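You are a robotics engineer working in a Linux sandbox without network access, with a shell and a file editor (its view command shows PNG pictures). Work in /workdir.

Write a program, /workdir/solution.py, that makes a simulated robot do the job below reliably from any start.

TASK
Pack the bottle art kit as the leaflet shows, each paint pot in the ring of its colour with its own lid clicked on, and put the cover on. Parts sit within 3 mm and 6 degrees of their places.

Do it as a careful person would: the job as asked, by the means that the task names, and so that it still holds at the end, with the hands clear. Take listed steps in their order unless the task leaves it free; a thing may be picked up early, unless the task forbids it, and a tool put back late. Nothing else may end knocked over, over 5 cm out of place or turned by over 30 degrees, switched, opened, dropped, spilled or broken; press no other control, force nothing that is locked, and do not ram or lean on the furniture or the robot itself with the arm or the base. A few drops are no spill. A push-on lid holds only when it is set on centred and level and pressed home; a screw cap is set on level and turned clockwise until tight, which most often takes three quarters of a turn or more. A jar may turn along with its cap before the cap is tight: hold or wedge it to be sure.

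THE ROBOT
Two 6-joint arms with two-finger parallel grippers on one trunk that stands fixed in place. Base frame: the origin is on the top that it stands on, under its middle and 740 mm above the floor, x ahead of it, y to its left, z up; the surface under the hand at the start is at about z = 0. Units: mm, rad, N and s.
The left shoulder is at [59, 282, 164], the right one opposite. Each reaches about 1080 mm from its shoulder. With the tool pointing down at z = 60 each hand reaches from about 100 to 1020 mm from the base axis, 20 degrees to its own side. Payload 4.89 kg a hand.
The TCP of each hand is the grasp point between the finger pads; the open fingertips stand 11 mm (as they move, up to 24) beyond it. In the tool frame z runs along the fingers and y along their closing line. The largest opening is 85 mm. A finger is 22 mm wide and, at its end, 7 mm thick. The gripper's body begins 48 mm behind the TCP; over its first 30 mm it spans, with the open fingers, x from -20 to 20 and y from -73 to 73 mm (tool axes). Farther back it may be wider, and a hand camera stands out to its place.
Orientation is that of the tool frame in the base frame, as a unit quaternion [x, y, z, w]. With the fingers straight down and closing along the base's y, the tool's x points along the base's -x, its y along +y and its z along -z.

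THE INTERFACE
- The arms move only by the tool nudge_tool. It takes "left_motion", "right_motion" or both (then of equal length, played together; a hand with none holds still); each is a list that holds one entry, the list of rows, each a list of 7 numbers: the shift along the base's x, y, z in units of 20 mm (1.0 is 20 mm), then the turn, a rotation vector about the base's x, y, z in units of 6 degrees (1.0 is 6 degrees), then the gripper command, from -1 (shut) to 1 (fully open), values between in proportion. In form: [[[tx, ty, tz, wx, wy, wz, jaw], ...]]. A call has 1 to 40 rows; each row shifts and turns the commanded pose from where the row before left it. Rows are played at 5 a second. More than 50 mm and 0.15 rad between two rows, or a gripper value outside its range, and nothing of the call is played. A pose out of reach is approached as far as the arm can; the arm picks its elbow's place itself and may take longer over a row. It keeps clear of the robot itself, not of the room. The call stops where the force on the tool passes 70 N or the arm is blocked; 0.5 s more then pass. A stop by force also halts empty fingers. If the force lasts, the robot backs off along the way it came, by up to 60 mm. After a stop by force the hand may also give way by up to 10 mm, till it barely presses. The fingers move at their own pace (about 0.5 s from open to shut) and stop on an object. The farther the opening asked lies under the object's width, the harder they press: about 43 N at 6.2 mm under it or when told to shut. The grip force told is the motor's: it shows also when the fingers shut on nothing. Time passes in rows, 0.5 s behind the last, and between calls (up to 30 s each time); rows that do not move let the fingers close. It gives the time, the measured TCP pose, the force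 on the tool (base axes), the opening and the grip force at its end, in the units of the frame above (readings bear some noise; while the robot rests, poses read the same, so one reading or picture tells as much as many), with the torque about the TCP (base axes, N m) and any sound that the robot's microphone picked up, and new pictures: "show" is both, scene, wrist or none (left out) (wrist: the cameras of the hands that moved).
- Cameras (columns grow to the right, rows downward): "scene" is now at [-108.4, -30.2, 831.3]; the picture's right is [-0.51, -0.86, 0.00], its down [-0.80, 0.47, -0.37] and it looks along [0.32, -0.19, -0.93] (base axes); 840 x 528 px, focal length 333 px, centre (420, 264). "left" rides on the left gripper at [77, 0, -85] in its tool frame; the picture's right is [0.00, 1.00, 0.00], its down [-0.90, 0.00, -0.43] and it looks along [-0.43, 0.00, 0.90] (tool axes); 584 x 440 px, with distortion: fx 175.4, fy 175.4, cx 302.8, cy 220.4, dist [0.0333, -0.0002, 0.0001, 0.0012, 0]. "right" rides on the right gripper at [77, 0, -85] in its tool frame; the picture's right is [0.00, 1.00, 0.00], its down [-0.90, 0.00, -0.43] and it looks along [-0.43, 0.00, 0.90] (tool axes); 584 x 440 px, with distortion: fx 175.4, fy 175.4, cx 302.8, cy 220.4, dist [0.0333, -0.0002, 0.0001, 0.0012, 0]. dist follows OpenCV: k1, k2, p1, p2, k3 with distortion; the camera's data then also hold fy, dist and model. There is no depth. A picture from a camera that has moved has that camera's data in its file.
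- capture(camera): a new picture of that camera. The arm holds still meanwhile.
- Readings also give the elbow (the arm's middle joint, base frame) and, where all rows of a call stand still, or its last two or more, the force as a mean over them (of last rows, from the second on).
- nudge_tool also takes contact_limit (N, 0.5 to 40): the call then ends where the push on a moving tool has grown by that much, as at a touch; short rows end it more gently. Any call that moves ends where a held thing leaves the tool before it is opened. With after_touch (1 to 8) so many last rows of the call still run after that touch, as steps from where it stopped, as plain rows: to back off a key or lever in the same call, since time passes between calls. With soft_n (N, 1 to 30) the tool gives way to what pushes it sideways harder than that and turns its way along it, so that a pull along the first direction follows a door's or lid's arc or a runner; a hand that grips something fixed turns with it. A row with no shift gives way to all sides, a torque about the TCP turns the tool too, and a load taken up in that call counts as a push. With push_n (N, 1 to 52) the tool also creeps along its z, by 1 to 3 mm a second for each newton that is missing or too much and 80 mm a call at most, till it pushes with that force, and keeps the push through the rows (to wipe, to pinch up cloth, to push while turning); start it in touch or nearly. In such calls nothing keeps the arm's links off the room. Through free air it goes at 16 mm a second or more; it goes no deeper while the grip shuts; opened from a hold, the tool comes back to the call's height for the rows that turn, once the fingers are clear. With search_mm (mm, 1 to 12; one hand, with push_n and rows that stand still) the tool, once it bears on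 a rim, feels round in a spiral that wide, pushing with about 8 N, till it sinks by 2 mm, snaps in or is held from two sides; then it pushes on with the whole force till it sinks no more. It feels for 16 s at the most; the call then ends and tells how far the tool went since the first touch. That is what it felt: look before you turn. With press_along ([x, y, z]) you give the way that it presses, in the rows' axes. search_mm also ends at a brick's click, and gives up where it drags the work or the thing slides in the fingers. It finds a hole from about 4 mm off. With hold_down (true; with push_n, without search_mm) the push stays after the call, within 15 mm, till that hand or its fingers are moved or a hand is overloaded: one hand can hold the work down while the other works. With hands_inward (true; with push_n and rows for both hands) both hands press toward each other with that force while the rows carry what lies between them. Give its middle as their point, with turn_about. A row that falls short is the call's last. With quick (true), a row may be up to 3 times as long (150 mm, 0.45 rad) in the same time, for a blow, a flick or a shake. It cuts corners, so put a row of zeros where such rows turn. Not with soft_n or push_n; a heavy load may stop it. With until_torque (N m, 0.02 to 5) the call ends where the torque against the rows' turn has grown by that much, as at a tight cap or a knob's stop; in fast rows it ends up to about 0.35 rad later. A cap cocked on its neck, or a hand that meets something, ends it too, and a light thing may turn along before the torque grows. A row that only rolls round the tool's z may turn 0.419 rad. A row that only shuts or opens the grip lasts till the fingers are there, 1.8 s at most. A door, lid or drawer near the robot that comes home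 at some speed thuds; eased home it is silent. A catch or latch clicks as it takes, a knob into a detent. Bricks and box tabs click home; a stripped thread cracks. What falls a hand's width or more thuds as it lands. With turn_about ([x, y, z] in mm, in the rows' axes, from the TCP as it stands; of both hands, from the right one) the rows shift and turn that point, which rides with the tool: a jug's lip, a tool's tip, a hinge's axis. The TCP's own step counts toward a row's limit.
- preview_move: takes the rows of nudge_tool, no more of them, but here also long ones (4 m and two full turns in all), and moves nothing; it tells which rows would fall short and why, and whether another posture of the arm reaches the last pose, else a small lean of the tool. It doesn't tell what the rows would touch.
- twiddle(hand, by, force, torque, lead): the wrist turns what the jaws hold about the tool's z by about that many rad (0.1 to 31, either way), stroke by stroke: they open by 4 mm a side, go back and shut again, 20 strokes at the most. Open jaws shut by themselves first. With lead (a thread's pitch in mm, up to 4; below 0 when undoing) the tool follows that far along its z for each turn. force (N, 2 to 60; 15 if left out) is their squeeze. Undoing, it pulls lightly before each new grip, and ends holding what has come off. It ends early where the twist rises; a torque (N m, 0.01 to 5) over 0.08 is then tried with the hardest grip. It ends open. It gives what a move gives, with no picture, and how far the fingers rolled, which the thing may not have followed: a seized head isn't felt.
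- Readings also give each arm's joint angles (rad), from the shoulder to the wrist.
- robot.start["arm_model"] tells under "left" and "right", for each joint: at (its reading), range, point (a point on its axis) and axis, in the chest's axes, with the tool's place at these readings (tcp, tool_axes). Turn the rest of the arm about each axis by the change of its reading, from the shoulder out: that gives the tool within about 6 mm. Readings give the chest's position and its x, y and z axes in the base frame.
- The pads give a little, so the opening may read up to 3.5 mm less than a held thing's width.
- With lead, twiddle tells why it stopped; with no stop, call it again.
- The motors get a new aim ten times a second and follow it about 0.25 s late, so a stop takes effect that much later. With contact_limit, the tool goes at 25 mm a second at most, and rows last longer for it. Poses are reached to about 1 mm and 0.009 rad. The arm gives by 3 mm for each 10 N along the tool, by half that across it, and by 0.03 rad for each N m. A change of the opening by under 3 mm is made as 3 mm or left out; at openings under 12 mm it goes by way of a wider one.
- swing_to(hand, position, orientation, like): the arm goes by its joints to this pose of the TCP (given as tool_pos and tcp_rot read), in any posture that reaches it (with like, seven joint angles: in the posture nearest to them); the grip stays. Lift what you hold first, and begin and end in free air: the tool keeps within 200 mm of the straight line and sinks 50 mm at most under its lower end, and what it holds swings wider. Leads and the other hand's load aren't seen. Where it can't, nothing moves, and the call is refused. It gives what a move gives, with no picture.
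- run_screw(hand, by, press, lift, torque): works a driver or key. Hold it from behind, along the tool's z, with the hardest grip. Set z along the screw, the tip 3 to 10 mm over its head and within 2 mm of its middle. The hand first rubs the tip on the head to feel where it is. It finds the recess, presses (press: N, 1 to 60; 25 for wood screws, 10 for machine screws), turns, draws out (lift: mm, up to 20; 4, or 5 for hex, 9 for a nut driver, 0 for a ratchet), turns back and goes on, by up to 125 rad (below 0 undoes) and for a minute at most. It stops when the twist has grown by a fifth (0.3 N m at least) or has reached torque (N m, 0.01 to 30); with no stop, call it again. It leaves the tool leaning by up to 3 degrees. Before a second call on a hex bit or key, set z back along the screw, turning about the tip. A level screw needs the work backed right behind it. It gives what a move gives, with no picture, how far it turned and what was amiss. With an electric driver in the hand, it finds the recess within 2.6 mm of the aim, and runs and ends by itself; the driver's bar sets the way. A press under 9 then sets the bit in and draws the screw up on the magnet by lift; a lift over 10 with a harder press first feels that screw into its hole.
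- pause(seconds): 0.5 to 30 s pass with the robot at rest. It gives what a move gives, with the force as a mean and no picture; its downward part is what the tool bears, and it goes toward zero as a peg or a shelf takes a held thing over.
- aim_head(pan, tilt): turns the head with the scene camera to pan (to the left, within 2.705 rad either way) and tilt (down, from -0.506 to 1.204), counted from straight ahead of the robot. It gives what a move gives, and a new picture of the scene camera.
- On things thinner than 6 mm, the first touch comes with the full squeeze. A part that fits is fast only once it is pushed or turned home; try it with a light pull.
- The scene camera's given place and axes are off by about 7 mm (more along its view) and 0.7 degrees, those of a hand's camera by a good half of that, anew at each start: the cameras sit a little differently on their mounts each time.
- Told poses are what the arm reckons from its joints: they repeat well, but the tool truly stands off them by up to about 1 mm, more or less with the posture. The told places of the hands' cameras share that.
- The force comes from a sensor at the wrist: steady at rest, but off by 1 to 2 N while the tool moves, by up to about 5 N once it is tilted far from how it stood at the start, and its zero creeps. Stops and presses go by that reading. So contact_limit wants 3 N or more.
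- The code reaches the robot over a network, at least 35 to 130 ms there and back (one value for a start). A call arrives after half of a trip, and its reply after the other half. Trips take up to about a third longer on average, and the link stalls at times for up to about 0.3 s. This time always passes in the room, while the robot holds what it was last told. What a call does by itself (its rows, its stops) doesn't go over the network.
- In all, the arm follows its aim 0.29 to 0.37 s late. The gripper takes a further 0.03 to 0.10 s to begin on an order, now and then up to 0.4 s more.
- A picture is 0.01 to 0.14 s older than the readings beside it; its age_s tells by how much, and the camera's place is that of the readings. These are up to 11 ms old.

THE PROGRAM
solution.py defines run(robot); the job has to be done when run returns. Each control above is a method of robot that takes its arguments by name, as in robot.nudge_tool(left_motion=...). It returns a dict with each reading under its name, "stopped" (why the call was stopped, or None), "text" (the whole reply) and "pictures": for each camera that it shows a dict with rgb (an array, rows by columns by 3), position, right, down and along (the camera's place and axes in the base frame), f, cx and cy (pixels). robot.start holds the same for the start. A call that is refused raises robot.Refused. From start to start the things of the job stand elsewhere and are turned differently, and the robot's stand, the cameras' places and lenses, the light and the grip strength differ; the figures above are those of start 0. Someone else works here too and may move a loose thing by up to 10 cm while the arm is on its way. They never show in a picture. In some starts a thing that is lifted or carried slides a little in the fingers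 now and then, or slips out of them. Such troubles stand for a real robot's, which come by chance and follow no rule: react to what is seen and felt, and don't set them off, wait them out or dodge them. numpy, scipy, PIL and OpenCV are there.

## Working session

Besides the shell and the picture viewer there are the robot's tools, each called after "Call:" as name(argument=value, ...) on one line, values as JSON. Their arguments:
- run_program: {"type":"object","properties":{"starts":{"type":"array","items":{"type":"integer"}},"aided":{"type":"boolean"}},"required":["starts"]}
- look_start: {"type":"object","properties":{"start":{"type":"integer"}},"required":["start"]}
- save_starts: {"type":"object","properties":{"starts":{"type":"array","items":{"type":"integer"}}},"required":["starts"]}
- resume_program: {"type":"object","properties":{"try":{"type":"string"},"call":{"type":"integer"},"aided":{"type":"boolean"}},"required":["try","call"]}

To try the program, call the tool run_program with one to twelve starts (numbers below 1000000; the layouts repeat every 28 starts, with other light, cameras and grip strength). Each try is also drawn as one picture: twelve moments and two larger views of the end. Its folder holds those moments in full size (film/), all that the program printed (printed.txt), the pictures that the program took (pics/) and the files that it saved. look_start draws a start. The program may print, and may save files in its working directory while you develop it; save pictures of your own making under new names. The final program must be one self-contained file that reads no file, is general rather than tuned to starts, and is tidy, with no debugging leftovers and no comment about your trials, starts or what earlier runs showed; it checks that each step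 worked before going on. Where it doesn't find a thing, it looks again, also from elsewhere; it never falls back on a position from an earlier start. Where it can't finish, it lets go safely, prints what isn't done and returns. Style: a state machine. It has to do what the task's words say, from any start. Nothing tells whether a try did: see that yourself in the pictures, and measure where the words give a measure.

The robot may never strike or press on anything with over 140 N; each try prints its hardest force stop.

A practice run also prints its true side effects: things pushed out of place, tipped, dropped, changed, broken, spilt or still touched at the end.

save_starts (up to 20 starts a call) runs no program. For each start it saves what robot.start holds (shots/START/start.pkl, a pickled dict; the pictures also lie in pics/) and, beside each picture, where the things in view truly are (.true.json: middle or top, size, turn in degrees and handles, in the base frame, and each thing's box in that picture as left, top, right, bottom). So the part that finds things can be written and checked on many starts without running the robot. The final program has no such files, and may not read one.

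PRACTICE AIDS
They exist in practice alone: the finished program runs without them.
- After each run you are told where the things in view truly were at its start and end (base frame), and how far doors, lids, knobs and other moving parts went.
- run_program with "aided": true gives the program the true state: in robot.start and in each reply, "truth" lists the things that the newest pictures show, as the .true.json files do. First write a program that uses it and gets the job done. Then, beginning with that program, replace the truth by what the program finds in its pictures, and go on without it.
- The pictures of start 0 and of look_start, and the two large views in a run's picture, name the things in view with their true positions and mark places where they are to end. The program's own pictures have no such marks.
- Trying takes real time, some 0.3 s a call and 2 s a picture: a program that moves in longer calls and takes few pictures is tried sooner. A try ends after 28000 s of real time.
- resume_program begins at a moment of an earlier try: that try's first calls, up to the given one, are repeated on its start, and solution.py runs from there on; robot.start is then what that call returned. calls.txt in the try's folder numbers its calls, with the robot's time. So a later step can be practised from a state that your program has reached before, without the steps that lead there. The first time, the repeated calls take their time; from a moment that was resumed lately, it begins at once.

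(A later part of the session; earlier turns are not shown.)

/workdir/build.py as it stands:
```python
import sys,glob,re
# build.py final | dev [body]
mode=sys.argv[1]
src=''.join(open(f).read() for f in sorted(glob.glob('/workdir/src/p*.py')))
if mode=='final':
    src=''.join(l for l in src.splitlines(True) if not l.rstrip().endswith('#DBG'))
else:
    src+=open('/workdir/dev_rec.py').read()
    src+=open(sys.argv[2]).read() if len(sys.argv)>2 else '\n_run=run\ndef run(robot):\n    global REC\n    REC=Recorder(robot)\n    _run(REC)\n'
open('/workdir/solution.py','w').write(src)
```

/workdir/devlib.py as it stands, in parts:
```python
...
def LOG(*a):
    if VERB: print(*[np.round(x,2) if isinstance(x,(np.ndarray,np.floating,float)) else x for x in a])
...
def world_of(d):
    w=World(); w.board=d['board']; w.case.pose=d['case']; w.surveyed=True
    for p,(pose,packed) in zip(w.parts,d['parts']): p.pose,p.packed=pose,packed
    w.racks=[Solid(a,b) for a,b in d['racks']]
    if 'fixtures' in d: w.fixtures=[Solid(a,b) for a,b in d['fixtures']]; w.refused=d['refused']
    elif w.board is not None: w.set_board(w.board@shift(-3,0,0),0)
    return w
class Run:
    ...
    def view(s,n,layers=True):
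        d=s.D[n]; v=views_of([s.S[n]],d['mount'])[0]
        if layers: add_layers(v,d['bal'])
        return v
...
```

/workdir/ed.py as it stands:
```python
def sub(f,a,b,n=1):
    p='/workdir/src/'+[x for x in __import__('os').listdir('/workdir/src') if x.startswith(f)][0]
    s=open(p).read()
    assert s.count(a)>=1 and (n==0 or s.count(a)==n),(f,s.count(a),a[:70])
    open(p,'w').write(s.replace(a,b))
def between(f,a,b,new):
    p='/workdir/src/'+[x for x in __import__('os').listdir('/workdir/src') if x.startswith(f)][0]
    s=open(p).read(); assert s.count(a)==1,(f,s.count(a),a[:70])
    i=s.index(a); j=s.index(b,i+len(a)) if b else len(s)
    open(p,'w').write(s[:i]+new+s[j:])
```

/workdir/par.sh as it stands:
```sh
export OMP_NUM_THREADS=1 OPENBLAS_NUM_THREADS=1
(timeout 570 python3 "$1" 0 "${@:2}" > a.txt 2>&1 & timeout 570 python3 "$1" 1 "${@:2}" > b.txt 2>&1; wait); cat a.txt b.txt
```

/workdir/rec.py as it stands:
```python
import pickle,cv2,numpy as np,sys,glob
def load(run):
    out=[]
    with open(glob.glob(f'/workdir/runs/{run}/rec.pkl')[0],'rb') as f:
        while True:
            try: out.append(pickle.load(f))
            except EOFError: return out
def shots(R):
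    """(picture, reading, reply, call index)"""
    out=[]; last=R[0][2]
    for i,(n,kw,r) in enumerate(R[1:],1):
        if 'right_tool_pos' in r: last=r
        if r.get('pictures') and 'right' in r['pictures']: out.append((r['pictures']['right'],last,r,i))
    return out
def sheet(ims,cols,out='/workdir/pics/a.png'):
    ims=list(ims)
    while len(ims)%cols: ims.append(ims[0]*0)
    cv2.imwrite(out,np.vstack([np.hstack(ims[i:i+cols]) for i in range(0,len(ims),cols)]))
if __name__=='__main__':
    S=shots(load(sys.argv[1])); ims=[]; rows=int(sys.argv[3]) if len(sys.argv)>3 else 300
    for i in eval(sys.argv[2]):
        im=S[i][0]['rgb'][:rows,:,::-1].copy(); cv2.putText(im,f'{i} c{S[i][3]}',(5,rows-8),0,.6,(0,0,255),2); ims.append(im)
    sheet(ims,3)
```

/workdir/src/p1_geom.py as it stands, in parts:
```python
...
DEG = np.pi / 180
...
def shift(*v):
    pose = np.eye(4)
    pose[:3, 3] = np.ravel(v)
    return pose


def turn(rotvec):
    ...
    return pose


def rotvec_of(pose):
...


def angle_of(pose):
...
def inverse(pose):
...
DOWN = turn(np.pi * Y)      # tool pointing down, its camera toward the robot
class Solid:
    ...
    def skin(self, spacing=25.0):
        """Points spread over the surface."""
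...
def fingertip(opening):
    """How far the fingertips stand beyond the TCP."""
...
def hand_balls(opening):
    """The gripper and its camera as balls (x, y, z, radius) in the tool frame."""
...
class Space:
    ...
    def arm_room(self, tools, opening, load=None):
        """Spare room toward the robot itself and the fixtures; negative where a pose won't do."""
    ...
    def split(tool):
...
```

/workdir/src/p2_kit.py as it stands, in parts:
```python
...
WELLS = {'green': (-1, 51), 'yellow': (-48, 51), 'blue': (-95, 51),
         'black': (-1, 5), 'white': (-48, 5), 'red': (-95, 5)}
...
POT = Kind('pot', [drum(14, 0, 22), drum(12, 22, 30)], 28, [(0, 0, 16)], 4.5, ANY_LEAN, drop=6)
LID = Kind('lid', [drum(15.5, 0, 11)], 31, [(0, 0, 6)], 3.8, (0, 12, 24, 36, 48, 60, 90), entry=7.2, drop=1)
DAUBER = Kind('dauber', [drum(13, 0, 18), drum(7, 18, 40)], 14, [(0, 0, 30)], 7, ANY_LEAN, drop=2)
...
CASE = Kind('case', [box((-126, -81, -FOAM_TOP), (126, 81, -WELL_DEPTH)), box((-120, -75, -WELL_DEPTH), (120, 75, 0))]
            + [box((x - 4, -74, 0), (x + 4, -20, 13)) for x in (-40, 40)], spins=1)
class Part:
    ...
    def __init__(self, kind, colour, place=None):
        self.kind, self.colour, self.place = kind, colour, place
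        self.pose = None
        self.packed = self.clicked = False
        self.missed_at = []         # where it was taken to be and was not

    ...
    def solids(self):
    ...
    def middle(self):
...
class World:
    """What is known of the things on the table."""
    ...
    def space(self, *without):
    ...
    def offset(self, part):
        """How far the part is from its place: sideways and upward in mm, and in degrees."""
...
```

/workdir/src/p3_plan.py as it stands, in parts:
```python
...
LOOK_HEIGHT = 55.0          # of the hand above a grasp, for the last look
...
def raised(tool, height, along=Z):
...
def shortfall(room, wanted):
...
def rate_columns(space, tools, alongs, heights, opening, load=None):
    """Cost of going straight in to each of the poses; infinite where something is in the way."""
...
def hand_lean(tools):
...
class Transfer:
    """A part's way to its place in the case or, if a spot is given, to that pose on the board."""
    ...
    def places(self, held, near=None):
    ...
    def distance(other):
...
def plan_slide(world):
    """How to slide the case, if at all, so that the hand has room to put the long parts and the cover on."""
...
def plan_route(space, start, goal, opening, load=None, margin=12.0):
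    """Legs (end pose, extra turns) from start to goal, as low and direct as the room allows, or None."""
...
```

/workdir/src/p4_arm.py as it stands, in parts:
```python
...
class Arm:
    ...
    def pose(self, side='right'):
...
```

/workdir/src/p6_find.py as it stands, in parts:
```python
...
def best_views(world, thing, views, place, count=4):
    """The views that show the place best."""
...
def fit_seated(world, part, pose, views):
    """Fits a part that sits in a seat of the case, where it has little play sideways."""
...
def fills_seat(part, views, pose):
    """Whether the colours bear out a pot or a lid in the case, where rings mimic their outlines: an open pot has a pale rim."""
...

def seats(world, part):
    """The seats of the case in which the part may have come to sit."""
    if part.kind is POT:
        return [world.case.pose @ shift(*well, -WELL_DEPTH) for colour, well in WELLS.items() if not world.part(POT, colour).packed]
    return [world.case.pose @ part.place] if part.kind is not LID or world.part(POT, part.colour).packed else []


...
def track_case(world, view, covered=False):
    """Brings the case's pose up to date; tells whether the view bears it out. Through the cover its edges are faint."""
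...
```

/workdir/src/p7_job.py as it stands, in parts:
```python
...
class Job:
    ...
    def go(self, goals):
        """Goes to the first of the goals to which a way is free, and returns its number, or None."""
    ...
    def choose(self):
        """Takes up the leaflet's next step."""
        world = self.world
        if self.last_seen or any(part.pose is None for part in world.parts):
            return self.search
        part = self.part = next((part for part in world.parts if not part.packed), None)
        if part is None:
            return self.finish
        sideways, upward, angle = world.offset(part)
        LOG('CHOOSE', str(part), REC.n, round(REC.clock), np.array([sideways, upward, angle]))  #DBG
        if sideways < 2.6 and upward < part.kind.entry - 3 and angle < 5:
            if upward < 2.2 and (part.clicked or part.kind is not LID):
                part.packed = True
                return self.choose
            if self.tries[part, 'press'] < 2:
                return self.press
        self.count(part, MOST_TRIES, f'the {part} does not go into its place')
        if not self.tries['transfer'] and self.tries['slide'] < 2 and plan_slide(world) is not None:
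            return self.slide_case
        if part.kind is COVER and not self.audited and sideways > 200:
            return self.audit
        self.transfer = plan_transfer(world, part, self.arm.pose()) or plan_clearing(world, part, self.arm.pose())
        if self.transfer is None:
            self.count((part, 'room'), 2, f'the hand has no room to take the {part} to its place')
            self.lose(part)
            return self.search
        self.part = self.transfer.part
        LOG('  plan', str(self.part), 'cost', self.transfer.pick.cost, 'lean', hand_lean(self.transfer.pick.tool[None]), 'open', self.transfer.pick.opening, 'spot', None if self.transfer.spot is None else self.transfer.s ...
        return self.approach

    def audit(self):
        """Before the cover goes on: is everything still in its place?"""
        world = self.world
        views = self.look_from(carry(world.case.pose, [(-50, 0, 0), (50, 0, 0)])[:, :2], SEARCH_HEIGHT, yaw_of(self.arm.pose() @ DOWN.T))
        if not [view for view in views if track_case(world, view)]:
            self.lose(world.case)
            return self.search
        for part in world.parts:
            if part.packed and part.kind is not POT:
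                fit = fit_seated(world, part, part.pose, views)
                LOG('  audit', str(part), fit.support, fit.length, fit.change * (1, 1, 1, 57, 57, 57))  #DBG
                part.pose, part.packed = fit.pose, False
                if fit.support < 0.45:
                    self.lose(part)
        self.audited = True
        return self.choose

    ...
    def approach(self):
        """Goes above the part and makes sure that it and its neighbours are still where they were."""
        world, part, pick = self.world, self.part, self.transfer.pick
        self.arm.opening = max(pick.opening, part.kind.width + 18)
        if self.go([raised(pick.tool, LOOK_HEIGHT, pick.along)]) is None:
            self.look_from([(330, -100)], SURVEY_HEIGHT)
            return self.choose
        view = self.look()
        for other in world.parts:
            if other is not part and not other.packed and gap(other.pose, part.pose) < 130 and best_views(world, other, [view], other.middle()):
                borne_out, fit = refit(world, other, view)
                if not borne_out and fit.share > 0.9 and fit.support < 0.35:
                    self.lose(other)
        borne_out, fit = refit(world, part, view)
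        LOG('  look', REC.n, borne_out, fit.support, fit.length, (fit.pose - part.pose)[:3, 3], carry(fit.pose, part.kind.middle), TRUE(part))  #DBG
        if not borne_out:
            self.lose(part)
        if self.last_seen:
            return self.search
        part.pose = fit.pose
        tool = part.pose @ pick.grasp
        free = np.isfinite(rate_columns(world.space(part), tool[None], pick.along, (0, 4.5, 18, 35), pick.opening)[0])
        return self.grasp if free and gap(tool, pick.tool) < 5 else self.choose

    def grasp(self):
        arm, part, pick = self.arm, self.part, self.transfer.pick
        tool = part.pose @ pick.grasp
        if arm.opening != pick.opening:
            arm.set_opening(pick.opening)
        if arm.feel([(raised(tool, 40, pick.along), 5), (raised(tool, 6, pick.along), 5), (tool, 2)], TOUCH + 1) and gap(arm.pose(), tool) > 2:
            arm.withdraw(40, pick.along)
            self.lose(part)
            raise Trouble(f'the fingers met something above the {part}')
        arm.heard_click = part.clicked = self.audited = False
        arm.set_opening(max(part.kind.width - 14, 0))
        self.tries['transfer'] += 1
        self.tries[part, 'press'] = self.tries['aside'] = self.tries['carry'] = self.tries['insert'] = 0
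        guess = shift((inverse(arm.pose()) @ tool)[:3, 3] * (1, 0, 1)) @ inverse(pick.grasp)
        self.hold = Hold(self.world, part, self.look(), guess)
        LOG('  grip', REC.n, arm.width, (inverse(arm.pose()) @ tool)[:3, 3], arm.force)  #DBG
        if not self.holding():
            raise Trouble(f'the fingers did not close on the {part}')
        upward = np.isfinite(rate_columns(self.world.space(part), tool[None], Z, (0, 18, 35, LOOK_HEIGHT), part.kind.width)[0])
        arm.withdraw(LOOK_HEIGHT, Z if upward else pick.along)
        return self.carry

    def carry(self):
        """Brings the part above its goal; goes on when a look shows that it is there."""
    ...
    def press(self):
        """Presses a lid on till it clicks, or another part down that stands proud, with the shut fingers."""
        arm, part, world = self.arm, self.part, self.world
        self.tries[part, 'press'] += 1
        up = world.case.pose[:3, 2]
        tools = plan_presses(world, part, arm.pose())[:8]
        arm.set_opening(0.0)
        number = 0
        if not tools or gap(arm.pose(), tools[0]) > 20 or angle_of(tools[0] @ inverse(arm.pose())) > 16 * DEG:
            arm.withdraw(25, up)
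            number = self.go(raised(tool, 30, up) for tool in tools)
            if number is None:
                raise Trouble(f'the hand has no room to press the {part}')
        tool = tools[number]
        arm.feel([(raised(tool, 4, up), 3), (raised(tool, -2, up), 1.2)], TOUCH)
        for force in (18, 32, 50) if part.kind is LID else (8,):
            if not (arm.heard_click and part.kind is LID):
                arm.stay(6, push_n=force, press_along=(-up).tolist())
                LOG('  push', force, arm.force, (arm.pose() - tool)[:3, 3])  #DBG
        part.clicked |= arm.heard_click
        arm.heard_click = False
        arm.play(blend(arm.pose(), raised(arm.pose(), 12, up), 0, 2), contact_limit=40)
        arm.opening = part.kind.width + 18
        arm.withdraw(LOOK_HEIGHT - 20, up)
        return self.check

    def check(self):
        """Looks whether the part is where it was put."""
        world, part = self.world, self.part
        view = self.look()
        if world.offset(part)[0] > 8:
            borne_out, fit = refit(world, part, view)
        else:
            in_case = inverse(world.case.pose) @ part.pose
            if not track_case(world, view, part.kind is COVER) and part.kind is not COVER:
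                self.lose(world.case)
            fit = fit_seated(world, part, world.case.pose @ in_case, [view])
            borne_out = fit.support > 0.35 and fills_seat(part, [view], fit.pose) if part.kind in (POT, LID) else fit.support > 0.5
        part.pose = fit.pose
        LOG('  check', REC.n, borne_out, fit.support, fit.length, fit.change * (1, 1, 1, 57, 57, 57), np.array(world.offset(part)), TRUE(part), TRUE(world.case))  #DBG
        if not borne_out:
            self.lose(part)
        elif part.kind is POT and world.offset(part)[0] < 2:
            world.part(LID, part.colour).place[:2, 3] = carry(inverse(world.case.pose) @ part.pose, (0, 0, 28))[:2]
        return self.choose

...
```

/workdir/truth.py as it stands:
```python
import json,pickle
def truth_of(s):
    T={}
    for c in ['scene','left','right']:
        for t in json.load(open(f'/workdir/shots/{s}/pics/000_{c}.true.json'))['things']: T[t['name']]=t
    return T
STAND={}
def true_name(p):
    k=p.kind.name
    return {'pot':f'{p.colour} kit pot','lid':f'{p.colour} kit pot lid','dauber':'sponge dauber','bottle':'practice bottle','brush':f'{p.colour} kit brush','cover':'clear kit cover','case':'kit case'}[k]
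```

```bash
cd /workdir && python3 - <<'E'
from ed import *
between('p3','''def plan_presses(world, part, tool_now):''','''def plan_slide(world):''','''def finger_poses(world, point, leans, edge=0.0):
    """Poses of the hand with its shut fingertips at a point of the case, and their leans. Leaning, they are shifted by `edge`."""
    level = shift(point) @ turn(rotvec_of(world.case.pose))
    ways = list(itertools.product(POT.spins, leans))
    return (np.array([level @ spin @ turn(lean * DEG * Y) @ DOWN @ shift(edge * np.sign(lean), 0, -fingertip(0)) for spin, lean in ways]),
            np.array([abs(lean) for _, lean in ways]))


def plan_presses(world, part, tool_now):
    """Poses in which the shut fingers bear on the middle of the part's top, best first."""
    up = world.case.pose[:3, 2]
    top = part.middle() + up * ((carry(part.pose, part.kind.skin) - part.middle()) @ up).max()
    tools, leans = finger_poses(world, top, (0, 12, -12, 24, -24, 36, -36), edge=11)
    cost = rate_columns(world.space(part), tools, up, (0, 8, 30, LOOK_HEIGHT), 0) + angle_of(tools @ inverse(tool_now)) / DEG / 10 + leans / 4
    return [tools[i] for i in np.argsort(cost) if np.isfinite(cost[i])]


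def plan_drags(world, step, tool_now):
    """Poses in which the shut fingers stand in the case's middle well and can go on by `step`, best first."""
    tools, leans = finger_poses(world, carry(world.case.pose, (*WELLS['black'], -7.5)), (0, 8, -8, 16, -16))
    room = np.min([world.space().arm_room(shift(way) @ tools, 0) for way in (0 * Z, step, LOOK_HEIGHT * Z, step + LOOK_HEIGHT * Z)], 0)
    cost = 3 * shortfall(room, 15) + angle_of(tools @ inverse(tool_now)) / DEG / 60 + leans / 4
    return [tools[i] for i in np.argsort(cost) if room[i] > 0]


''')
between('p3','''def plan_slide(world):''','''def plan_route(''','''def plan_slide(world):
    """How to slide the case, if at all, so that the hand has room, better with some to spare, to put everything in and on."""
    def has_room(step):
        bare = World()
        bare.board, bare.fixtures, bare.surveyed, bare.case.pose = world.board, world.fixtures, True, shift(step) @ world.case.pose
        return all(any(Transfer(bare, part).places(inverse(grasp)) for grasp in part.kind.grasps[::3 + 21 * (part.kind in (POT, LID))])
                   for part in bare.parts[::-1] if part.kind is not DAUBER)

    others = [solid for part in world.parts if not part.packed for solid in part.solids()] + world.racks
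    outline = carry(world.case.pose, np.vstack([solid.skin(8) for solid in CASE.solids[:2]]))
    steps = [carry(turn(angle * DEG * Z), length * X) for length in (20, 30, 40) for angle in (0, 30, -30, 60, -60, 90, -90)]
    for spare in (8 * X, 0 * X):
        if has_room(-spare):
            return None
        for step in steps:
            if min(solid.distance(outline + step).min() for solid in others) > 6 and has_room(0.8 * step - spare):
                return step
    return None


''')
between('p7','''        tips = [world.case.pose @ shift(*WELLS['black'], -8)''','''        if number is None:
            return self.choose
        in_case''','''        tips = plan_drags(world, step, arm.pose())[:6]
        number = self.go(raised(tool, LOOK_HEIGHT) for tool in tips)
''')
E
cat > t27.py <<'E'
from devlib import *
from t_plan import world_of as wo
import time,sys
for s in range(int(sys.argv[1]),28,2):
    w=wo(s); t=time.time(); st=plan_slide(w)
    print(s,w.case.pose[:2,3].round(),st,round(time.time()-t,1), '' if st is None else hand_lean(np.array(plan_drags(w,st,shift(250,-150,125)@DOWN)[:4])),flush=True)
E
sh par.sh t27.py
```

```text
0 [ 230. -128.] None 0.3 
2 [ 262. -128.] None 0.3 
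4 [ 262. -178.] None 0.3 
6 [ 127. -168.] None 0.2 
8 [262.  22.] None 0.2 
10 [ 225. -113.] None 0.2 
12 [ 262. -178.] None 0.2 
14 [ 166. -158.] None 0.4 
16 [262. -78.] None 0.2 
18 [ 218. -169.] None 0.2 
20 [ 204. -114.] None 0.2 
22 [ 160. -211.] [20.  0.  0.] 0.4 [4.06 4.54 5.37 6.37]
24 [ 262. -178.] None 0.2 
26 [ 190. -164.] None 0.2 
1 [155. -31.] [30.  0.  0.] 0.4 [6. 6. 6. 6.]
3 [217. -45.] None 0.2 
5 [262. -78.] None 0.2 
7 [ 181. -153.] None 0.2 
9 [262. -78.] None 0.2 
11 [ 154. -140.] None 0.2 
13 [262. -78.] None 0.2 
15 [262. -78.] None 0.2 
17 [ 211. -107.] None 0.2 
19 [ 207. -123.] None 0.2 
21 [262. -78.] None 0.2 
23 [ 167. -201.] None 0.3 
25 [262. -78.] None 0.2 
27 [262. -78.] None 0.2 
```

```bash
cd /workdir && for s in 24 25; do echo == $s; awk '/CHOOSE clear cover/{f=1} f' runs/022_start$s/log.txt | grep -v "  case\|audit\|CHOOSE [a-z]* \(lid\|brush\|dauber\|bottle\)" | cut -c1-220; done; grep -B4 -A12 "load has moved" runs/022_start25/log.txt | cut -c1-220 | head -30
```

```text
== 24
CHOOSE clear cover 332 541 [319.77, -9.5, 0.19]
CHOOSE clear cover 336 545 [319.91, -9.73, 0.35]
  plan clear cover cost 0.1 lean [0.0] open 34 spot None
  look 338 True 0.97 102.22 [0.18, 0.81, 0.37] [416.95, -457.28, 45.23] T[417, -458, 45] y-90 t0
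  hold 0.91 73.13 [-0.26, 0.07, 0.06, -0.1, -0.04, -0.03]
  grip 341 16.0 [-0.68, 0.35, -0.37] [-1.2, 1.6, 0.3]
  call 342 [416.5, -456.3, 146.6] F [-0.1, 1.2, 0.2] w 2.4 stopped in row 4 (right hand): the held thing left the tool; the commanded pose is now the []
SETBACK 342 the clear cover slipped out of the fingers
LOST clear cover
found clear cover 0.75 0.9 [416.06, -457.11, 45.16] tilt 0.0 False T[416, -458, 45] y-90 t0
CHOOSE clear cover 351 562 [318.71, -9.43, 0.38]
CHOOSE clear cover 355 568 [318.67, -5.8, 0.64]
  plan clear cover cost 0.1 lean [0.0] open 34 spot None
  look 357 True 0.98 102.03 [-0.09, 0.15, 0.3] [415.97, -456.96, 45.46] T[416, -458, 45] y-90 t0
  hold 0.95 76.64 [-0.07, 0.05, 0.18, -0.07, -0.3, -0.02]
  grip 360 16.0 [-0.26, -0.03, -0.1] [-0.6, 0.6, 0.8]
  held 0.97 40.81 | loose 0.97 [0.0, -0.01, -0.04, 0.0, 0.02, -0.02] 
  load 363 [263.1, -177.86, 94.08] T[263, -178, 94] y-90 t1 off [0.28, 39.81, 0.73]
  held 0.96 40.81 | loose 0.96 [-0.02, -0.01, -0.02, 0.0, 0.05, -0.01] 
  load 365 [262.67, -177.75, 69.89] T[263, -178, 69] y-90 t1 off [0.1, 16.01, 0.77]
  call 366 [263.4, -177.6, 101.7] F [0.0, 1.1, -1.6] w 16.0 stopped in row 15 (right hand): the force on the tool changed by as much as was asked; the []
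  held 0.98 40.81 | loose 0.98 [0.0, 0.0, -0.02, -0.0, 0.02, -0.02] 
  load 367 [262.96, -177.95, 55.49] T[263, -178, 55] y-90 t1 off [0.37, 1.38, 0.68]
  INSERT clear cover 0 drop 0.0 force [0.0, 1.1, -1.6] [0.37, 1.38, 0.68]
  check 370 True 0.96 100.51 [-0.13, -0.05, 0.58, 0.03, -0.15, -0.13] [0.14, 0.58, 0.2] T[263, -178, 54] y-90 t0 T[262, -178, 26] y-90 t0
CHOOSE clear cover 370 590 [0.14, 0.58, 0.2]
== 25
CHOOSE clear cover 329 518 [320.12, -9.04, 0.41]
CHOOSE clear cover 333 520 [320.07, -7.34, 0.73]
  plan clear cover cost 0.14 lean [0.0] open 34 spot None
  look 335 True 0.95 104.44 [-0.24, 0.42, 0.37] [416.97, -357.54, 45.25] T[417, -358, 45] y-90 t0
  hold 0.84 73.47 [0.0, 0.02, -0.11, 0.0, 0.13, -0.09]
  grip 338 16.0 [-0.45, 0.37, -0.49] [0.1, 0.3, 0.0]
  call 339 [416.7, -356.8, 145.7] F [0.2, 0.7, -0.8] w 2.8 stopped in row 4 (right hand): the held thing left the tool; the commanded pose is now the []
SETBACK 339 the clear cover slipped out of the fingers
LOST clear cover
found clear cover 0.77 0.91 [417.29, -357.82, 45.55] tilt 0.25 False T[417, -358, 45] y-90 t0
CHOOSE clear cover 348 536 [319.98, -6.68, 0.43]
CHOOSE clear cover 352 543 [319.82, -5.98, 0.42]
  plan clear cover cost 0.14 lean [0.25] open 34 spot None
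  look 354 True 0.97 103.23 [-0.04, 0.53, 0.17] [417.26, -357.3, 45.72] T[417, -358, 45] y-90 t0
  hold 0.88 76.32 [-0.16, 0.05, 0.05, -0.11, -0.16, -0.15]
  grip 357 16.0 [0.3, -0.42, -0.45] [-0.5, 1.4, 0.3]
  held 0.99 38.68 | loose 0.99 [-0.04, -0.0, -0.06, 0.0, 0.04, 0.0] 
  load 360 [264.4, -79.29, 94.67] T[264, -79, 94] y-90 t1 off [1.57, 40.38, 1.06]
  held 1.0 38.68 | loose 1.0 [-0.04, -0.01, -0.04, 0.0, 0.04, 0.01] 
  load 362 [262.69, -77.88, 69.87] T[263, -78, 69] y-90 t1 off [0.04, 15.77, 0.85]
  call 363 [262.6, -77.8, 100.6] F [-0.2, 0.6, -2.2] w 16.0 stopped in row 14 (right hand): the force on the tool changed by as much as was asked; the []
  held 0.98 39.11 | loose 0.98 [-0.03, -0.01, -0.02, 0.01, -0.06, 0.11] 
  load 364 [262.63, -77.54, 54.86] T[263, -78, 54] y-90 t0 off [0.24, 0.72, 0.3]
  INSERT clear cover 0 drop 0.0 force [-0.2, 0.6, -2.2] [0.24, 0.72, 0.3]
  check 367 True 0.96 103.62 [-0.09, -0.01, 0.59, -0.12, -0.26, 0.37] [0.09, 0.59, 0.47] T[263, -78, 54] y-90 t0 T[263, -77, 26] y-90 t0
CHOOSE clear cover 367 566 [0.09, 0.59, 0.47]
  look 255 True 0.92 54.66 [-0.19, -0.07, 0.03] [456.92, -106.96, 29.59] T[457, -107, 29] y-176 t0
  hold 0.87 36.91 [-0.32, 0.01, -0.09, -0.01, -0.05, 0.0]
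  grip 258 14.0 [0.7, -0.04, -0.26] [0.2, 0.7, 0.7]
  call 260 [387.2, -111.7, 111.3] F [-0.1, 0.3, -0.5] w 0.0 stopped in row 11 (right hand): the held thing left the tool; the commanded pose is now th []
SETBACK 260 the load has moved in the fingers
LOST sponge dauber
found sponge dauber 0.67 0.83 [401.88, -110.26, 29.3] tilt 0.0 False T[402, -110, 29] y122 t0
CHOOSE sponge dauber 269 423 [111.8, -9.36, 0.13]
  plan sponge dauber cost 0.0 lean [0.0] open 32 spot None
  look 271 True 0.84 55.28 [0.02, 0.22, -0.01] [401.9, -110.04, 29.29] T[402, -110, 29] y122 t0
  hold 0.93 34.25 [-0.41, 0.03, -0.16, -0.02, 0.02, 0.0]
  grip 274 14.0 [0.08, 1.26, 0.13] [0.0, -0.1, -0.1]
  held 0.98 36.29 | loose 0.98 [0.04, -0.0, 0.05, -0.0, -0.01, -0.0] 
  case 0.99 262.5 [0.1, 0.09, 0.04, 0.1, 0.18, -0.11]
  load 277 [290.09, -118.8, 78.55] T[290, -118, 78] y2 t1 off [1.0, 40.11, 0.28]
  held 1.0 36.29 | loose 1.0 [0.02, -0.02, 0.02, 0.0, 0.01, 0.0] 
  case 0.99 238.09 [0.14, -0.16, -0.15, 0.0, -0.07, 0.07]
```

```bash
cd /workdir && python3 - <<'E'
import glob,re
for f in sorted(glob.glob('runs/0[12][0-9]_*/log.txt')):
    if f<'runs/014': continue
    L=open(f).read().splitlines()
    last=None;grip=None
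    for i,l in enumerate(L):
        if l.startswith('  look'): last=l
        if l.startswith('  grip'): grip=l.split()[1]
        if l.startswith('SETBACK') and 'press' not in l:
            prev=[x for x in L[max(i-3,0):i] if 'left the tool' in x or 'SLID' in x]
            nxt=next((x for x in L[i:i+8] if x.startswith('found')),'')
            print(f[5:-8],'grip',grip,l[8:70],'| from',last[last.find('T['):][:18] if last else '', '|',prev[-1][:40] if prev and 'call' in prev[-1] else (prev[-1][prev[-1].find('|'):] if prev else ''),'|',nxt[nxt.find('T['):])
E
```

```text
014_start9 grip 257 259 the white bottle slipped out of the fingers | from T[441, -47, 19] y6 |   call 258 [443.8, -48.3, 87.8] F [1.2,  | T[438, -45, 19] y60 t0
016_start2 grip 300 300 the fingers did not close on the purple brush | from T[272, -397, 24] y |  | T[271, -397, 24] y-90 t5
016_start2 grip 300 311 the arm was held up on its way | from T[272, -397, 24] y |  | 
016_start2 grip 300 312 the arm was held up on its way | from T[272, -397, 24] y |  | 
016_start2 grip 300 313 the arm was held up on its way | from T[272, -397, 24] y |  | 
016_start2 grip 300 314 the arm was held up on its way | from T[272, -397, 24] y |  | 
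016_start2 grip 300 315 the arm was held up on its way | from T[272, -397, 24] y |  | 
016_start2 grip 300 316 the arm was held up on its way | from T[272, -397, 24] y |  | 
016_start2 grip 300 317 the arm was held up on its way | from T[272, -397, 24] y |  | 
016_start2 grip 300 318 the arm was held up on its way | from T[272, -397, 24] y |  | 
016_start2 grip 300 319 the arm was held up on its way | from T[272, -397, 24] y |  | 
016_start2 grip 300 320 the arm was held up on its way | from T[272, -397, 24] y |  | 
016_start2 grip 300 321 the arm was held up on its way | from T[272, -397, 24] y |  | 
016_start2 grip 300 322 the arm was held up on its way | from T[272, -397, 24] y |  | 
016_start25 grip 160 162 the arm was held up on its way | from T[249, 268, 24] y- |   call 162 [253.4, 187.2, 98.7] F [0.0,  | T[251, 220, 24] y-74 t0
016_start4 grip 299 310 the arm was held up on its way | from T[273, -447, 24] y |  | 
016_start4 grip 299 311 the arm was held up on its way | from T[273, -447, 24] y |  | 
016_start4 grip 299 312 the arm was held up on its way | from T[273, -447, 24] y |  | 
016_start4 grip 299 313 the arm was held up on its way | from T[273, -447, 24] y |  | 
016_start4 grip 299 314 the arm was held up on its way | from T[273, -447, 24] y |  | 
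016_start4 grip 299 315 the arm was held up on its way | from T[273, -447, 24] y |  | 
016_start4 grip 299 316 the arm was held up on its way | from T[273, -447, 24] y |  | 
016_start4 grip 299 317 the arm was held up on its way | from T[273, -447, 24] y |  | 
016_start4 grip 299 318 the arm was held up on its way | from T[273, -447, 24] y |  | 
016_start4 grip 299 319 the arm was held up on its way | from T[273, -447, 24] y |  | 
016_start4 grip 299 320 the arm was held up on its way | from T[273, -447, 24] y |  | 
016_start4 grip 299 321 the arm was held up on its way | from T[273, -447, 24] y |  | 
016_start4 grip 299 322 the arm was held up on its way | from T[273, -447, 24] y |  | 
016_start4 grip 299 323 the arm was held up on its way | from T[273, -447, 24] y |  | 
016_start6 grip 165 165 the fingers did not close on the white pot | from T[170, 324, 24] y- |  | T[171, 324, 24] y-66 t0
016_start6 grip 165 169 the arm was held up on its way | from T[170, 324, 24] y- |  | T[171, 324, 24] y-66 t0
016_start6 grip 373 373 the fingers did not close on the orange brush | from T[204, -344, 24] y |  | 
019_start1 grip 66 69 the yellow pot has shifted between the fingers | from T[179, 126, 24] y- | | loose 0.89 [0.73, 0.0, 0.81, -0.0, 4.17, 0.01] SLID | 
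019_start1 grip 95 97 the arm was held up on its way | from T[259, 256, 24] y5 |   call 97 [231.1, 155.5, 99.0] F [0.2, - | T[243, 196, 24] y79 t0
019_start11 grip 99 102 the green lid has shifted between the fingers | from T[476, 266, 14] y6 | | loose 0.92 [0.58, 0.04, 0.93, -0.0, -0.22, 0.0] SLID | 
019_start11 grip 113 116 the green lid has shifted between the fingers | from T[339, -62, 14] y9 | | loose 0.89 [-1.68, -0.05, -0.8, 0.01, -0.73, 0.03] SLID | 
019_start11 grip 278 281 the white lid has shifted between the fingers | from   | | loose 0.96 [0.65, -0.02, 0.56, 0.0, -0.03, 0.0] SLID | 
019_start11 grip 397 400 the case is not where it was | from T[417, -358, 45] y |  | 
019_start11 grip 420 425 the case is not where it was | from T[461, -443, 43] y |  | 
019_start11 grip 447 450 the case is not where it was | from T[457, -452, 43] y |  | 
019_start11 grip 472 475 the case is not where it was | from T[457, -442, 43] y |  | 
019_start11 grip 495 498 the case is not where it was | from T[458, -451, 43] y |  | 
019_start11 grip 520 527 the case is not where it was | from T[459, -453, 43] y |  | 
019_start11 grip 547 552 the case is not where it was | from T[460, -452, 43] y |  | 
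019_start11 grip 572 574 the arm was held up on its way | from T[457, -452, 43] y |   call 574 [371.4, -365.5, 160.7] F [0.3 | T[402, -401, 53] y-145 t5
019_start11 grip 732 735 the case is not where it was | from T[402, -401, 53] y |  | 
019_start11 grip 755 758 the case is not where it was | from T[456, -453, 43] y |  | 
019_start11 grip 778 785 the case is not where it was | from T[459, -451, 43] y |  | 
019_start11 grip 805 808 the case is not where it was | from T[460, -452, 43] y | | loose 1.0 [-0.79, 0.07, 5.4, 0.01, -0.84, 0.09] SLID | 
019_start11 grip 828 831 the case is not where it was | from T[458, -452, 43] y | | loose 0.89 [-0.47, 0.09, 7.89, -0.0, -0.72, 0.19] SLID | 
019_start20 grip 152 152 the fingers did not close on the black pot | from T[286, 88, 24] y-4 |  | T[310, 181, 24] y-25 t0
019_start4 grip 69 74 the yellow pot has shifted between the fingers | from T[91, -6, 15] y77  | | loose 0.9 [0.13, 0.09, 1.1, 0.02, 1.57, 0.04] SLID | 
019_start4 grip 331 334 the orange brush has shifted between the fingers | from T[222, -447, 24] y | | loose 0.87 [0.24, -0.13, 2.06, -0.02, -7.51, -0.33] SLID | 
019_start6 grip 166 169 the white pot has shifted between the fingers | from T[170, 324, 24] y- | | loose 0.87 [0.35, -0.02, 1.13, -0.01, -0.27, -0.0] SLID | 
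020_start10 grip 221 226 the white lid has shifted between the fingers | from   | | loose 0.86 [-0.19, -0.03, -4.04, 0.01, -0.9, 0.01] SLID | 
020_start11 grip 219 222 the black lid has shifted between the fingers | from   | | loose 0.93 [-0.56, 0.01, -2.02, -0.0, -0.23, -0.0] SLID | 
020_start12 grip 150 153 the black pot has shifted between the fingers | from T[327, 205, 24] y- | | loose 0.81 [-0.53, 0.01, 2.7, -0.01, -0.88, -0.0] SLID | 
020_start12 grip 180 185 the white pot has shifted between the fingers | from T[89, 123, 15] y10 | | loose 0.94 [-0.9, 0.04, 2.44, -0.0, 4.01, -0.01] SLID | 
020_start12 grip 336 339 the orange brush has shifted between the fingers | from T[222, -447, 24] y | | loose 0.78 [-5.87, 0.1, -0.82, -0.02, -17.32, -0.19] SLID | 
020_start12 grip 336 342 no way is free for the orange brush | from T[222, -447, 24] y | | loose 0.89 [7.06, -0.05, 2.2, -0.0, -15.54, 0.09] SLID | T[299, 1, 14] y0 t63
020_start12 grip 336 342 no way is free for the orange brush | from T[222, -447, 24] y | | loose 0.89 [7.06, -0.05, 2.2, -0.0, -15.54, 0.09] SLID | T[299, 1, 14] y0 t63
020_start12 grip 336 342 no way is free for the orange brush | from T[222, -447, 24] y |  | T[299, 1, 14] y0 t63
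020_start12 grip 358 363 the orange brush has shifted between the fingers | from T[299, 1, 14] y0 t | | loose 0.8 [-0.11, -0.04, -2.46, 0.0, 1.89, 0.1] SLID | 
020_start12 grip 375 380 the orange brush has shifted between the fingers | from T[301, 0, 14] y0 t | | loose 0.89 [-0.04, -0.03, -3.79, -0.0, 4.72, 0.13] SLID | 
020_start3 grip 59 62 the yellow pot has shifted between the fingers | from T[46, 121, 15] y74 | | loose 0.84 [2.74, -0.05, -2.88, -0.02, 0.7, -0.02] SLID | 
020_start7 grip 226 229 the white lid has shifted between the fingers | from   | | loose 0.93 [1.85, 0.0, 0.69, -0.0, -21.94, -0.0] SLID | 
020_start8 grip 315 318 the purple brush has shifted between the fingers | from T[272, -247, 24] y | | loose 0.89 [0.28, -0.09, 4.93, -0.01, -6.63, -0.2] SLID | 
021_start17 grip 89 92 the green lid has shifted between the fingers | from T[421, 182, 14] y1 | | loose 1.0 [-0.16, 0.0, -3.01, 0.0, -0.33, -0.0] SLID | 
021_start18 grip 181 186 the white pot has shifted between the fingers | from T[295, -3, 23] y90 | | loose 0.91 [-4.81, 0.02, 9.88, -0.0, 21.28, -0.01] SLID | 
021_start21 grip 89 94 the green lid has shifted between the fingers | from T[383, -86, 14] y- | | loose 0.9 [-1.19, -0.0, 5.41, -0.0, -1.03, 0.0] SLID | 
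021_start21 grip 148 148 the fingers did not close on the blue lid | from T[470, 275, 14] y- |  | T[399, 236, 14] y-162 t0
021_start22 grip 74 74 the fingers did not close on the blue pot | from T[303, 203, 24] y- |  | T[228, 199, 24] y-124 t0
021_start22 grip 351 354 the white lid has shifted between the fingers | from T[110, -212, 43] y | | loose 0.87 [-1.31, 0.04, 2.01, -0.0, -0.09, -0.01] SLID | 
022_start23 grip 289 293 no way is free for the purple brush | from T[273, -447, 24] y | | loose 0.92 [0.69, -0.1, -0.89, 0.03, 4.07, -0.51] SLID | 
022_start23 grip 289 293 no way is free for the purple brush | from T[273, -447, 24] y |  | 
022_start24 grip 223 226 the white lid has shifted between the fingers | from   | | loose 0.88 [-0.05, 0.03, 4.21, -0.01, -0.03, -0.0] SLID | 
022_start24 grip 341 342 the clear cover slipped out of the fingers | from T[417, -458, 45] y |   call 342 [416.5, -456.3, 146.6] F [-0. | T[416, -458, 45] y-90 t0
022_start25 grip 258 260 the load has moved in the fingers | from T[457, -107, 29] y |   call 260 [387.2, -111.7, 111.3] F [-0. | T[402, -110, 29] y122 t0
022_start25 grip 338 339 the clear cover slipped out of the fingers | from T[417, -358, 45] y |   call 339 [416.7, -356.8, 145.7] F [0.2 | T[417, -358, 45] y-90 t0
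022_start27 grip 44 44 the fingers did not close on the green pot | from T[243, 83, 24] y78 |  | T[222, 156, 24] y88 t0
022_start8 grip 234 237 the white pot has shifted between the fingers | from T[267, 71, 33] y-3 | | loose 0.94 [-5.17, 0.02, 6.88, -0.0, -0.06, -0.01] SLID | 
```

```bash
cd /workdir && awk '/CHOOSE white pot/{f=1} /CHOOSE red pot/{f=0} f' runs/022_start8/log.txt | grep -v "  case" | cut -c1-220
```

```text
CHOOSE white pot 159 259 [233.04, -9.34, 0.12]
  plan white pot cost 0.09 lean [0.0] open 46 spot None
  look 161 True 0.82 56.29 [0.11, 0.82, 0.44] [190.05, 290.7, 24.0] T[190, 290, 24] y-81 t0
  hold 0.86 37.71 [-0.15, 0.02, -0.22, -0.0, 0.07, -0.0]
  grip 164 27.6 [-0.31, -0.64, -0.12] [1.0, 0.1, 0.7]
  held 0.9 33.66 | loose 0.9 [0.03, 0.04, 0.1, 0.0, -0.02, -0.0] 
  load 167 [268.06, 70.64, 72.62] T[267, 71, 72] y-171 t1 off [1.42, 39.47, 0.39]
  held 1.0 33.66 | loose 1.0 [0.17, -0.02, 0.16, 0.0, 0.01, 0.0] 
  load 169 [267.32, 68.93, 48.92] T[267, 69, 49] y-170 t0 off [0.77, 15.73, 0.27]
  held 0.89 17.8 | loose 0.89 [0.16, 0.01, 0.17, 0.0, -0.01, -0.0] 
  load 171 [267.23, 69.53, 35.42] T[267, 70, 35] y-170 t0 off [0.18, 2.02, 0.32]
  INSERT white pot 0 drop 1.98 force [-0.2, -0.3, 0.5] [0.18, 2.02, 0.32]
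  check 174 True 0.58 39.01 [0.14, -0.26, 2.23, 0.08, 0.08, -0.0] [0.29, 2.23, 0.11] T[267, 70, 33] y-169 t0 T[262, 22, 26] y-90 t0
CHOOSE white pot 174 286 [0.29, 2.23, 0.11]
  push 8 [-1.6, -2.1, 8.1] [0.01, 0.51, -2.85]
  check 182 True 0.57 37.76 [0.19, -0.02, 0.21, -0.03, 0.09, -0.0] [0.43, 2.44, 0.18] T[267, 70, 33] y-169 t0 T[262, 22, 26] y-90 t0
CHOOSE white pot 182 298 [0.43, 2.44, 0.18]
  push 8 [-1.0, -1.9, 8.0] [-0.22, 0.69, -3.06]
  check 190 True 0.66 36.9 [0.15, 0.01, -0.09, -0.01, -0.02, -0.0] [0.55, 2.35, 0.15] T[267, 70, 33] y-169 t0 T[262, 22, 26] y-90 t0
CHOOSE white pot 190 312 [0.55, 2.35, 0.15]
  plan white pot cost 0.59 lean [0.33] open 46 spot None
  look 192 True 0.53 38.17 [-0.75, 0.01, -0.03] [266.2, 69.51, 35.62] T[267, 70, 33] y-169 t0
  hold 0.7 16.87 [0.58, 0.01, 0.3, 0.0, -0.01, -0.0]
  grip 195 27.6 [-0.04, 0.15, -0.04] [0.1, -0.3, 0.5]
  held 0.26 17.74 | loose 1.0 [0.78, 0.04, 0.65, 0.0, 0.02, 0.0] SLID
  load 198 [267.42, 69.45, 72.37] T[266, 70, 71] y-34 t1 off [0.23, 39.34, 0.2]
  held 1.0 17.72 | loose 1.0 [0.01, 0.04, 0.01, 0.0, 0.0, 0.0] 
  load 200 [267.12, 69.55, 49.67] T[266, 70, 48] y-34 t1 off [0.27, 16.45, 0.21]
  call 201 [266.3, 70.4, 65.8] F [0.5, 0.1, -0.2] w 27.6 stopped in row 8 (right hand): the force on the tool changed by as much as was asked; the  []
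  held 0.87 17.72 | loose 0.87 [0.01, 0.01, 0.01, 0.0, 0.0, 0.0] 
  load 202 [267.62, 70.27, 44.97] T[266, 71, 43] y-34 t0 off [0.7, 12.01, 0.3]
  INSERT white pot 0 drop 0.72 force [0.5, 0.1, -0.2] [0.7, 12.01, 0.3]
  held 1.0 17.72 | loose 1.0 [0.02, 0.04, 0.01, 0.0, 0.0, 0.0] 
  load 204 [267.42, 69.24, 49.17] T[266, 70, 48] y-34 t1 off [0.43, 16.05, 0.21]
  call 205 [265.8, 69.6, 66.3] F [1.3, -0.1, -0.2] w 27.6 stopped in row 7 (right hand): the force on the tool changed by as much as was asked; the  []
  held 1.0 17.72 | loose 1.0 [0.01, -0.01, 0.0, -0.0, 0.0, -0.0] 
  load 206 [267.33, 69.63, 45.49] T[266, 70, 44] y-34 t1 off [0.3, 12.23, 0.54]
  INSERT white pot 1 drop 0.72 force [1.3, -0.1, -0.2] [0.3, 12.23, 0.54]
  held 1.0 17.72 | loose 1.0 [0.02, 0.02, 0.01, 0.0, 0.0, 0.0] 
  load 208 [265.88, 69.44, 49.67] T[265, 70, 48] y-34 t0 off [0.98, 16.31, 0.37]
  call 209 [266.7, 69.9, 55.7] F [0.6, 0.6, 1.0] w 27.6 stopped in row 15 (right hand): the force on the tool changed by as much as was asked; the []
  held 1.0 17.72 | loose 1.0 [0.04, -0.02, 0.04, -0.0, 0.0, -0.0] 
  load 210 [268.02, 69.93, 34.87] T[267, 70, 33] y-34 t1 off [1.04, 1.67, 0.22]
  INSERT white pot 2 drop 0.72 force [0.6, 0.6, 1.0] [1.04, 1.67, 0.22]
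  check 213 True 0.63 37.98 [0.03, -0.27, 2.35, 0.15, -0.11, -0.0] [0.27, 2.35, 0.19] T[267, 71, 33] y-34 t0 T[262, 22, 26] y-90 t0
CHOOSE white pot 213 343 [0.27, 2.35, 0.19]
  push 8 [-0.9, -2.0, 8.1] [-0.08, 0.37, -2.92]
  check 221 True 0.63 36.95 [-0.21, -0.07, 0.19, 0.02, -0.16, 0.0] [0.38, 2.54, 0.32] T[267, 71, 33] y-34 t0 T[262, 22, 26] y-90 t0
CHOOSE white pot 221 356 [0.38, 2.54, 0.32]
  push 8 [-0.6, -2.0, 8.5] [0.03, 0.27, -2.99]
  check 229 True 0.57 36.84 [-0.01, -0.0, 0.01, -0.04, -0.02, -0.0] [0.38, 2.56, 0.32] T[267, 71, 33] y-34 t0 T[262, 22, 26] y-90 t0
CHOOSE white pot 229 369 [0.38, 2.56, 0.32]
  plan white pot cost 0.62 lean [0.32] open 46 spot None
  look 231 True 0.64 38.91 [-0.9, 0.15, -0.04] [266.12, 70.35, 35.76] T[267, 71, 33] y-34 t0
  hold 1.0 16.9 [0.57, 0.01, 0.29, 0.0, -0.02, -0.0]
  grip 234 27.6 [0.27, -0.01, -1.18] [1.3, -0.6, 0.5]
  held 0.55 18.98 | loose 0.94 [-5.17, 0.02, 6.88, -0.0, -0.06, -0.01] SLID
SETBACK 237 the white pot has shifted between the fingers
  held 0.69 18.85 | loose 1.0 [-3.07, -0.02, 5.03, 0.0, -0.1, 0.02] SLID
  load 240 [447.71, -36.01, 59.47] T[442, -32, 69] y-109 t1 off [209.24, 26.01, 0.22]
  held 1.0 18.72 | loose 1.0 [0.01, -0.02, 0.02, 0.0, 0.0, 0.0] 
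  load 242 [445.92, -32.87, 63.02] T[440, -29, 73] y-109 t0 off [206.11, 29.55, 0.38]
  check 246 True 0.73 54.45 [-1.29, 0.54, 0.05, 0.0, 0.0, 0.0] [198.57, -9.41, 0.23] T[439, -29, 24] y-109 t0 T[262, 22, 26] y-90 t0
CHOOSE white pot 246 404 [198.57, -9.41, 0.23]
  plan white pot cost 0.0 lean [0.0] open 46 spot None
  look 248 True 0.7 55.98 [0.03, -0.17, 0.05] [439.22, -29.7, 24.1] T[439, -29, 24] y-109 t0
  hold 0.38 36.54 [-0.14, -0.0, -0.08, 0.01, 0.0, -0.0]
  grip 251 27.2 [0.88, -0.04, 0.68] [0.8, -0.9, 0.6]
  held 0.12 20.95 | loose 0.8 [0.63, 0.06, 0.87, 0.0, -0.11, 0.01] SLID
  load 254 [268.02, 69.63, 73.01] T[269, 70, 74] y101 t0 off [0.94, 39.91, 0.35]
  held 0.8 20.08 | loose 0.8 [-0.01, 0.02, -0.01, -0.0, 0.0, 0.0] 
  load 256 [267.53, 69.77, 48.62] T[268, 70, 50] y102 t1 off [0.36, 15.52, 0.4]
  held 1.0 15.81 | loose 1.0 [0.07, -0.02, 0.07, -0.0, -0.0, -0.0] 
  load 258 [267.02, 70.24, 32.81] T[268, 71, 34] y102 t0 off [0.67, -0.33, 0.33]
  INSERT white pot 0 drop 0.18 force [0.2, -0.5, 0.5] [0.67, -0.33, 0.33]
  check 261 True 0.61 36.92 [-0.28, -0.13, 1.22, 0.1, -0.11, 0.0] [0.31, 1.22, 0.15] T[268, 71, 33] y102 t0 T[262, 22, 26] y-90 t0
CHOOSE white pot 261 429 [0.31, 1.22, 0.15]
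```

```bash
cd /workdir && python3 - <<'E'
from ed import *
sub('p2',"        self.packed = self.clicked = False\n","        self.packed = False\n        self.home = False           # heard to click, or felt to be all the way down\n")
sub('p7',"""        if sideways < 2.6 and upward < part.kind.entry - 3 and angle < 5:
            if upward < 2.2 and (part.clicked or part.kind is not LID):
""","""        if sideways < 2.6 + 2 * (part.home and part.kind is LID) and upward < part.kind.entry - 3 + 2 * part.home and angle < 5:
            if part.home or upward < 2.2 and part.kind is not LID:
""")
sub('p7',"arm.heard_click = part.clicked = self.audited = False","arm.heard_click = part.home = self.audited = False")
sub('p7',"""        part.clicked |= arm.heard_click
""","""        proud = carry(inverse(world.case.pose) @ arm.pose(), hand_balls(0)[:, :3])[:, 2].min() - carry(part.place, part.kind.skin)[:, 2].max()
        part.home = arm.heard_click if part.kind is LID else proud < 1.2
        LOG('  proud', proud, part.home)  #DBG
""")
sub('p6','''def seats(world, part):''','''def check_seated(world, part, pose, views):
    """A part that was put into its seat as the views show it, as (borne out, fit)."""
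    fit = fit_seated(world, part, pose, views)
    if part.kind not in (POT, LID):
        return fit.support > 0.45, fit
    shown = best_views(world, part, views, carry(pose, (0, 0, part.kind.skin[:, 2].max())))
    return not shown or fills_seat(part, shown, fit.pose), fit


def seats(world, part):''')
between('p7',"""            fit = fit_seated(world, part, world.case.pose @ in_case, [view])""","""        part.pose = fit.pose
        LOG('  check'""","""            borne_out, fit = check_seated(world, part, world.case.pose @ in_case, [view])
""")
sub('p7',"""                fit = fit_seated(world, part, part.pose, views)
""","""                borne_out, fit = check_seated(world, part, part.pose, views)
""")
sub('p7',"""                if fit.support < 0.45:
""","""                if not borne_out:
""")
E
grep -n "clicked" src/*.py
cat > t24.py <<'E'
from devlib import *
import sys,glob,os,collections
runs=sorted(os.path.basename(r) for r in glob.glob('runs/02[012]_*'))[int(sys.argv[1])::2]
tot=bad=0
for run in runs:
    r=Run(run); aud=[]
    for n,d in r.D.items():
        w=world_of(d)
        if d['state']=='check':
            cur=w.parts[d['part']]
            if w.offset(cur)[0]>8: continue
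            v=r.view(n); track_case(w,v)
            ok,f=check_seated(w,cur,cur.pose,[v]); tot+=1
            if not ok or not best_views(w,cur,[v],carry(cur.pose,(0,0,cur.kind.skin[:,2].max()))) and cur.kind in (POT,LID): print(run,n,cur,ok,f.support)
        elif d['state']=='look_from' and all(p.packed for p in w.parts[:-1]) and w.parts[-1].pose is not None:
            aud.append(r.view(n))
            if len(aud)==2:
                [track_case(w,v) for v in aud]
                for p in w.parts[:-1]:
                    if p.kind is not POT:
                        ok,f=check_seated(w,p,p.pose,aud); tot+=1
                        if not ok: print('audit',run,n,p,f.support)
print(tot)
E
sh par.sh t24.py
```

```text
022_start14 69 yellow pot False 0.5398429729378033
262
298
```

```bash
cd /workdir && ls runs/022_start27/ runs/022_start27/film start0 start0/pics; python3 -c "
from PIL import Image
im=Image.open('runs/022_start27/film.png'); print(im.size)"; python3 build.py dev
```

```text
runs/022_start27/:
calls.txt
dump.pkl
film
film.png
log.txt
pics
printed.txt
rec.pkl
solution.py

runs/022_start27/film:
00_0s.png
01_28s.png
02_52s.png
03_105s.png
04_147s.png
05_185s.png
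06_221s.png
07_276s.png
08_349s.png
09_437s.png
10_512s.png
11_630s.png

start0:
pics

start0/pics:
000_left.json
000_left.png
000_right.json
000_right.png
000_scene.json
000_scene.png
(1280, 1000)
```

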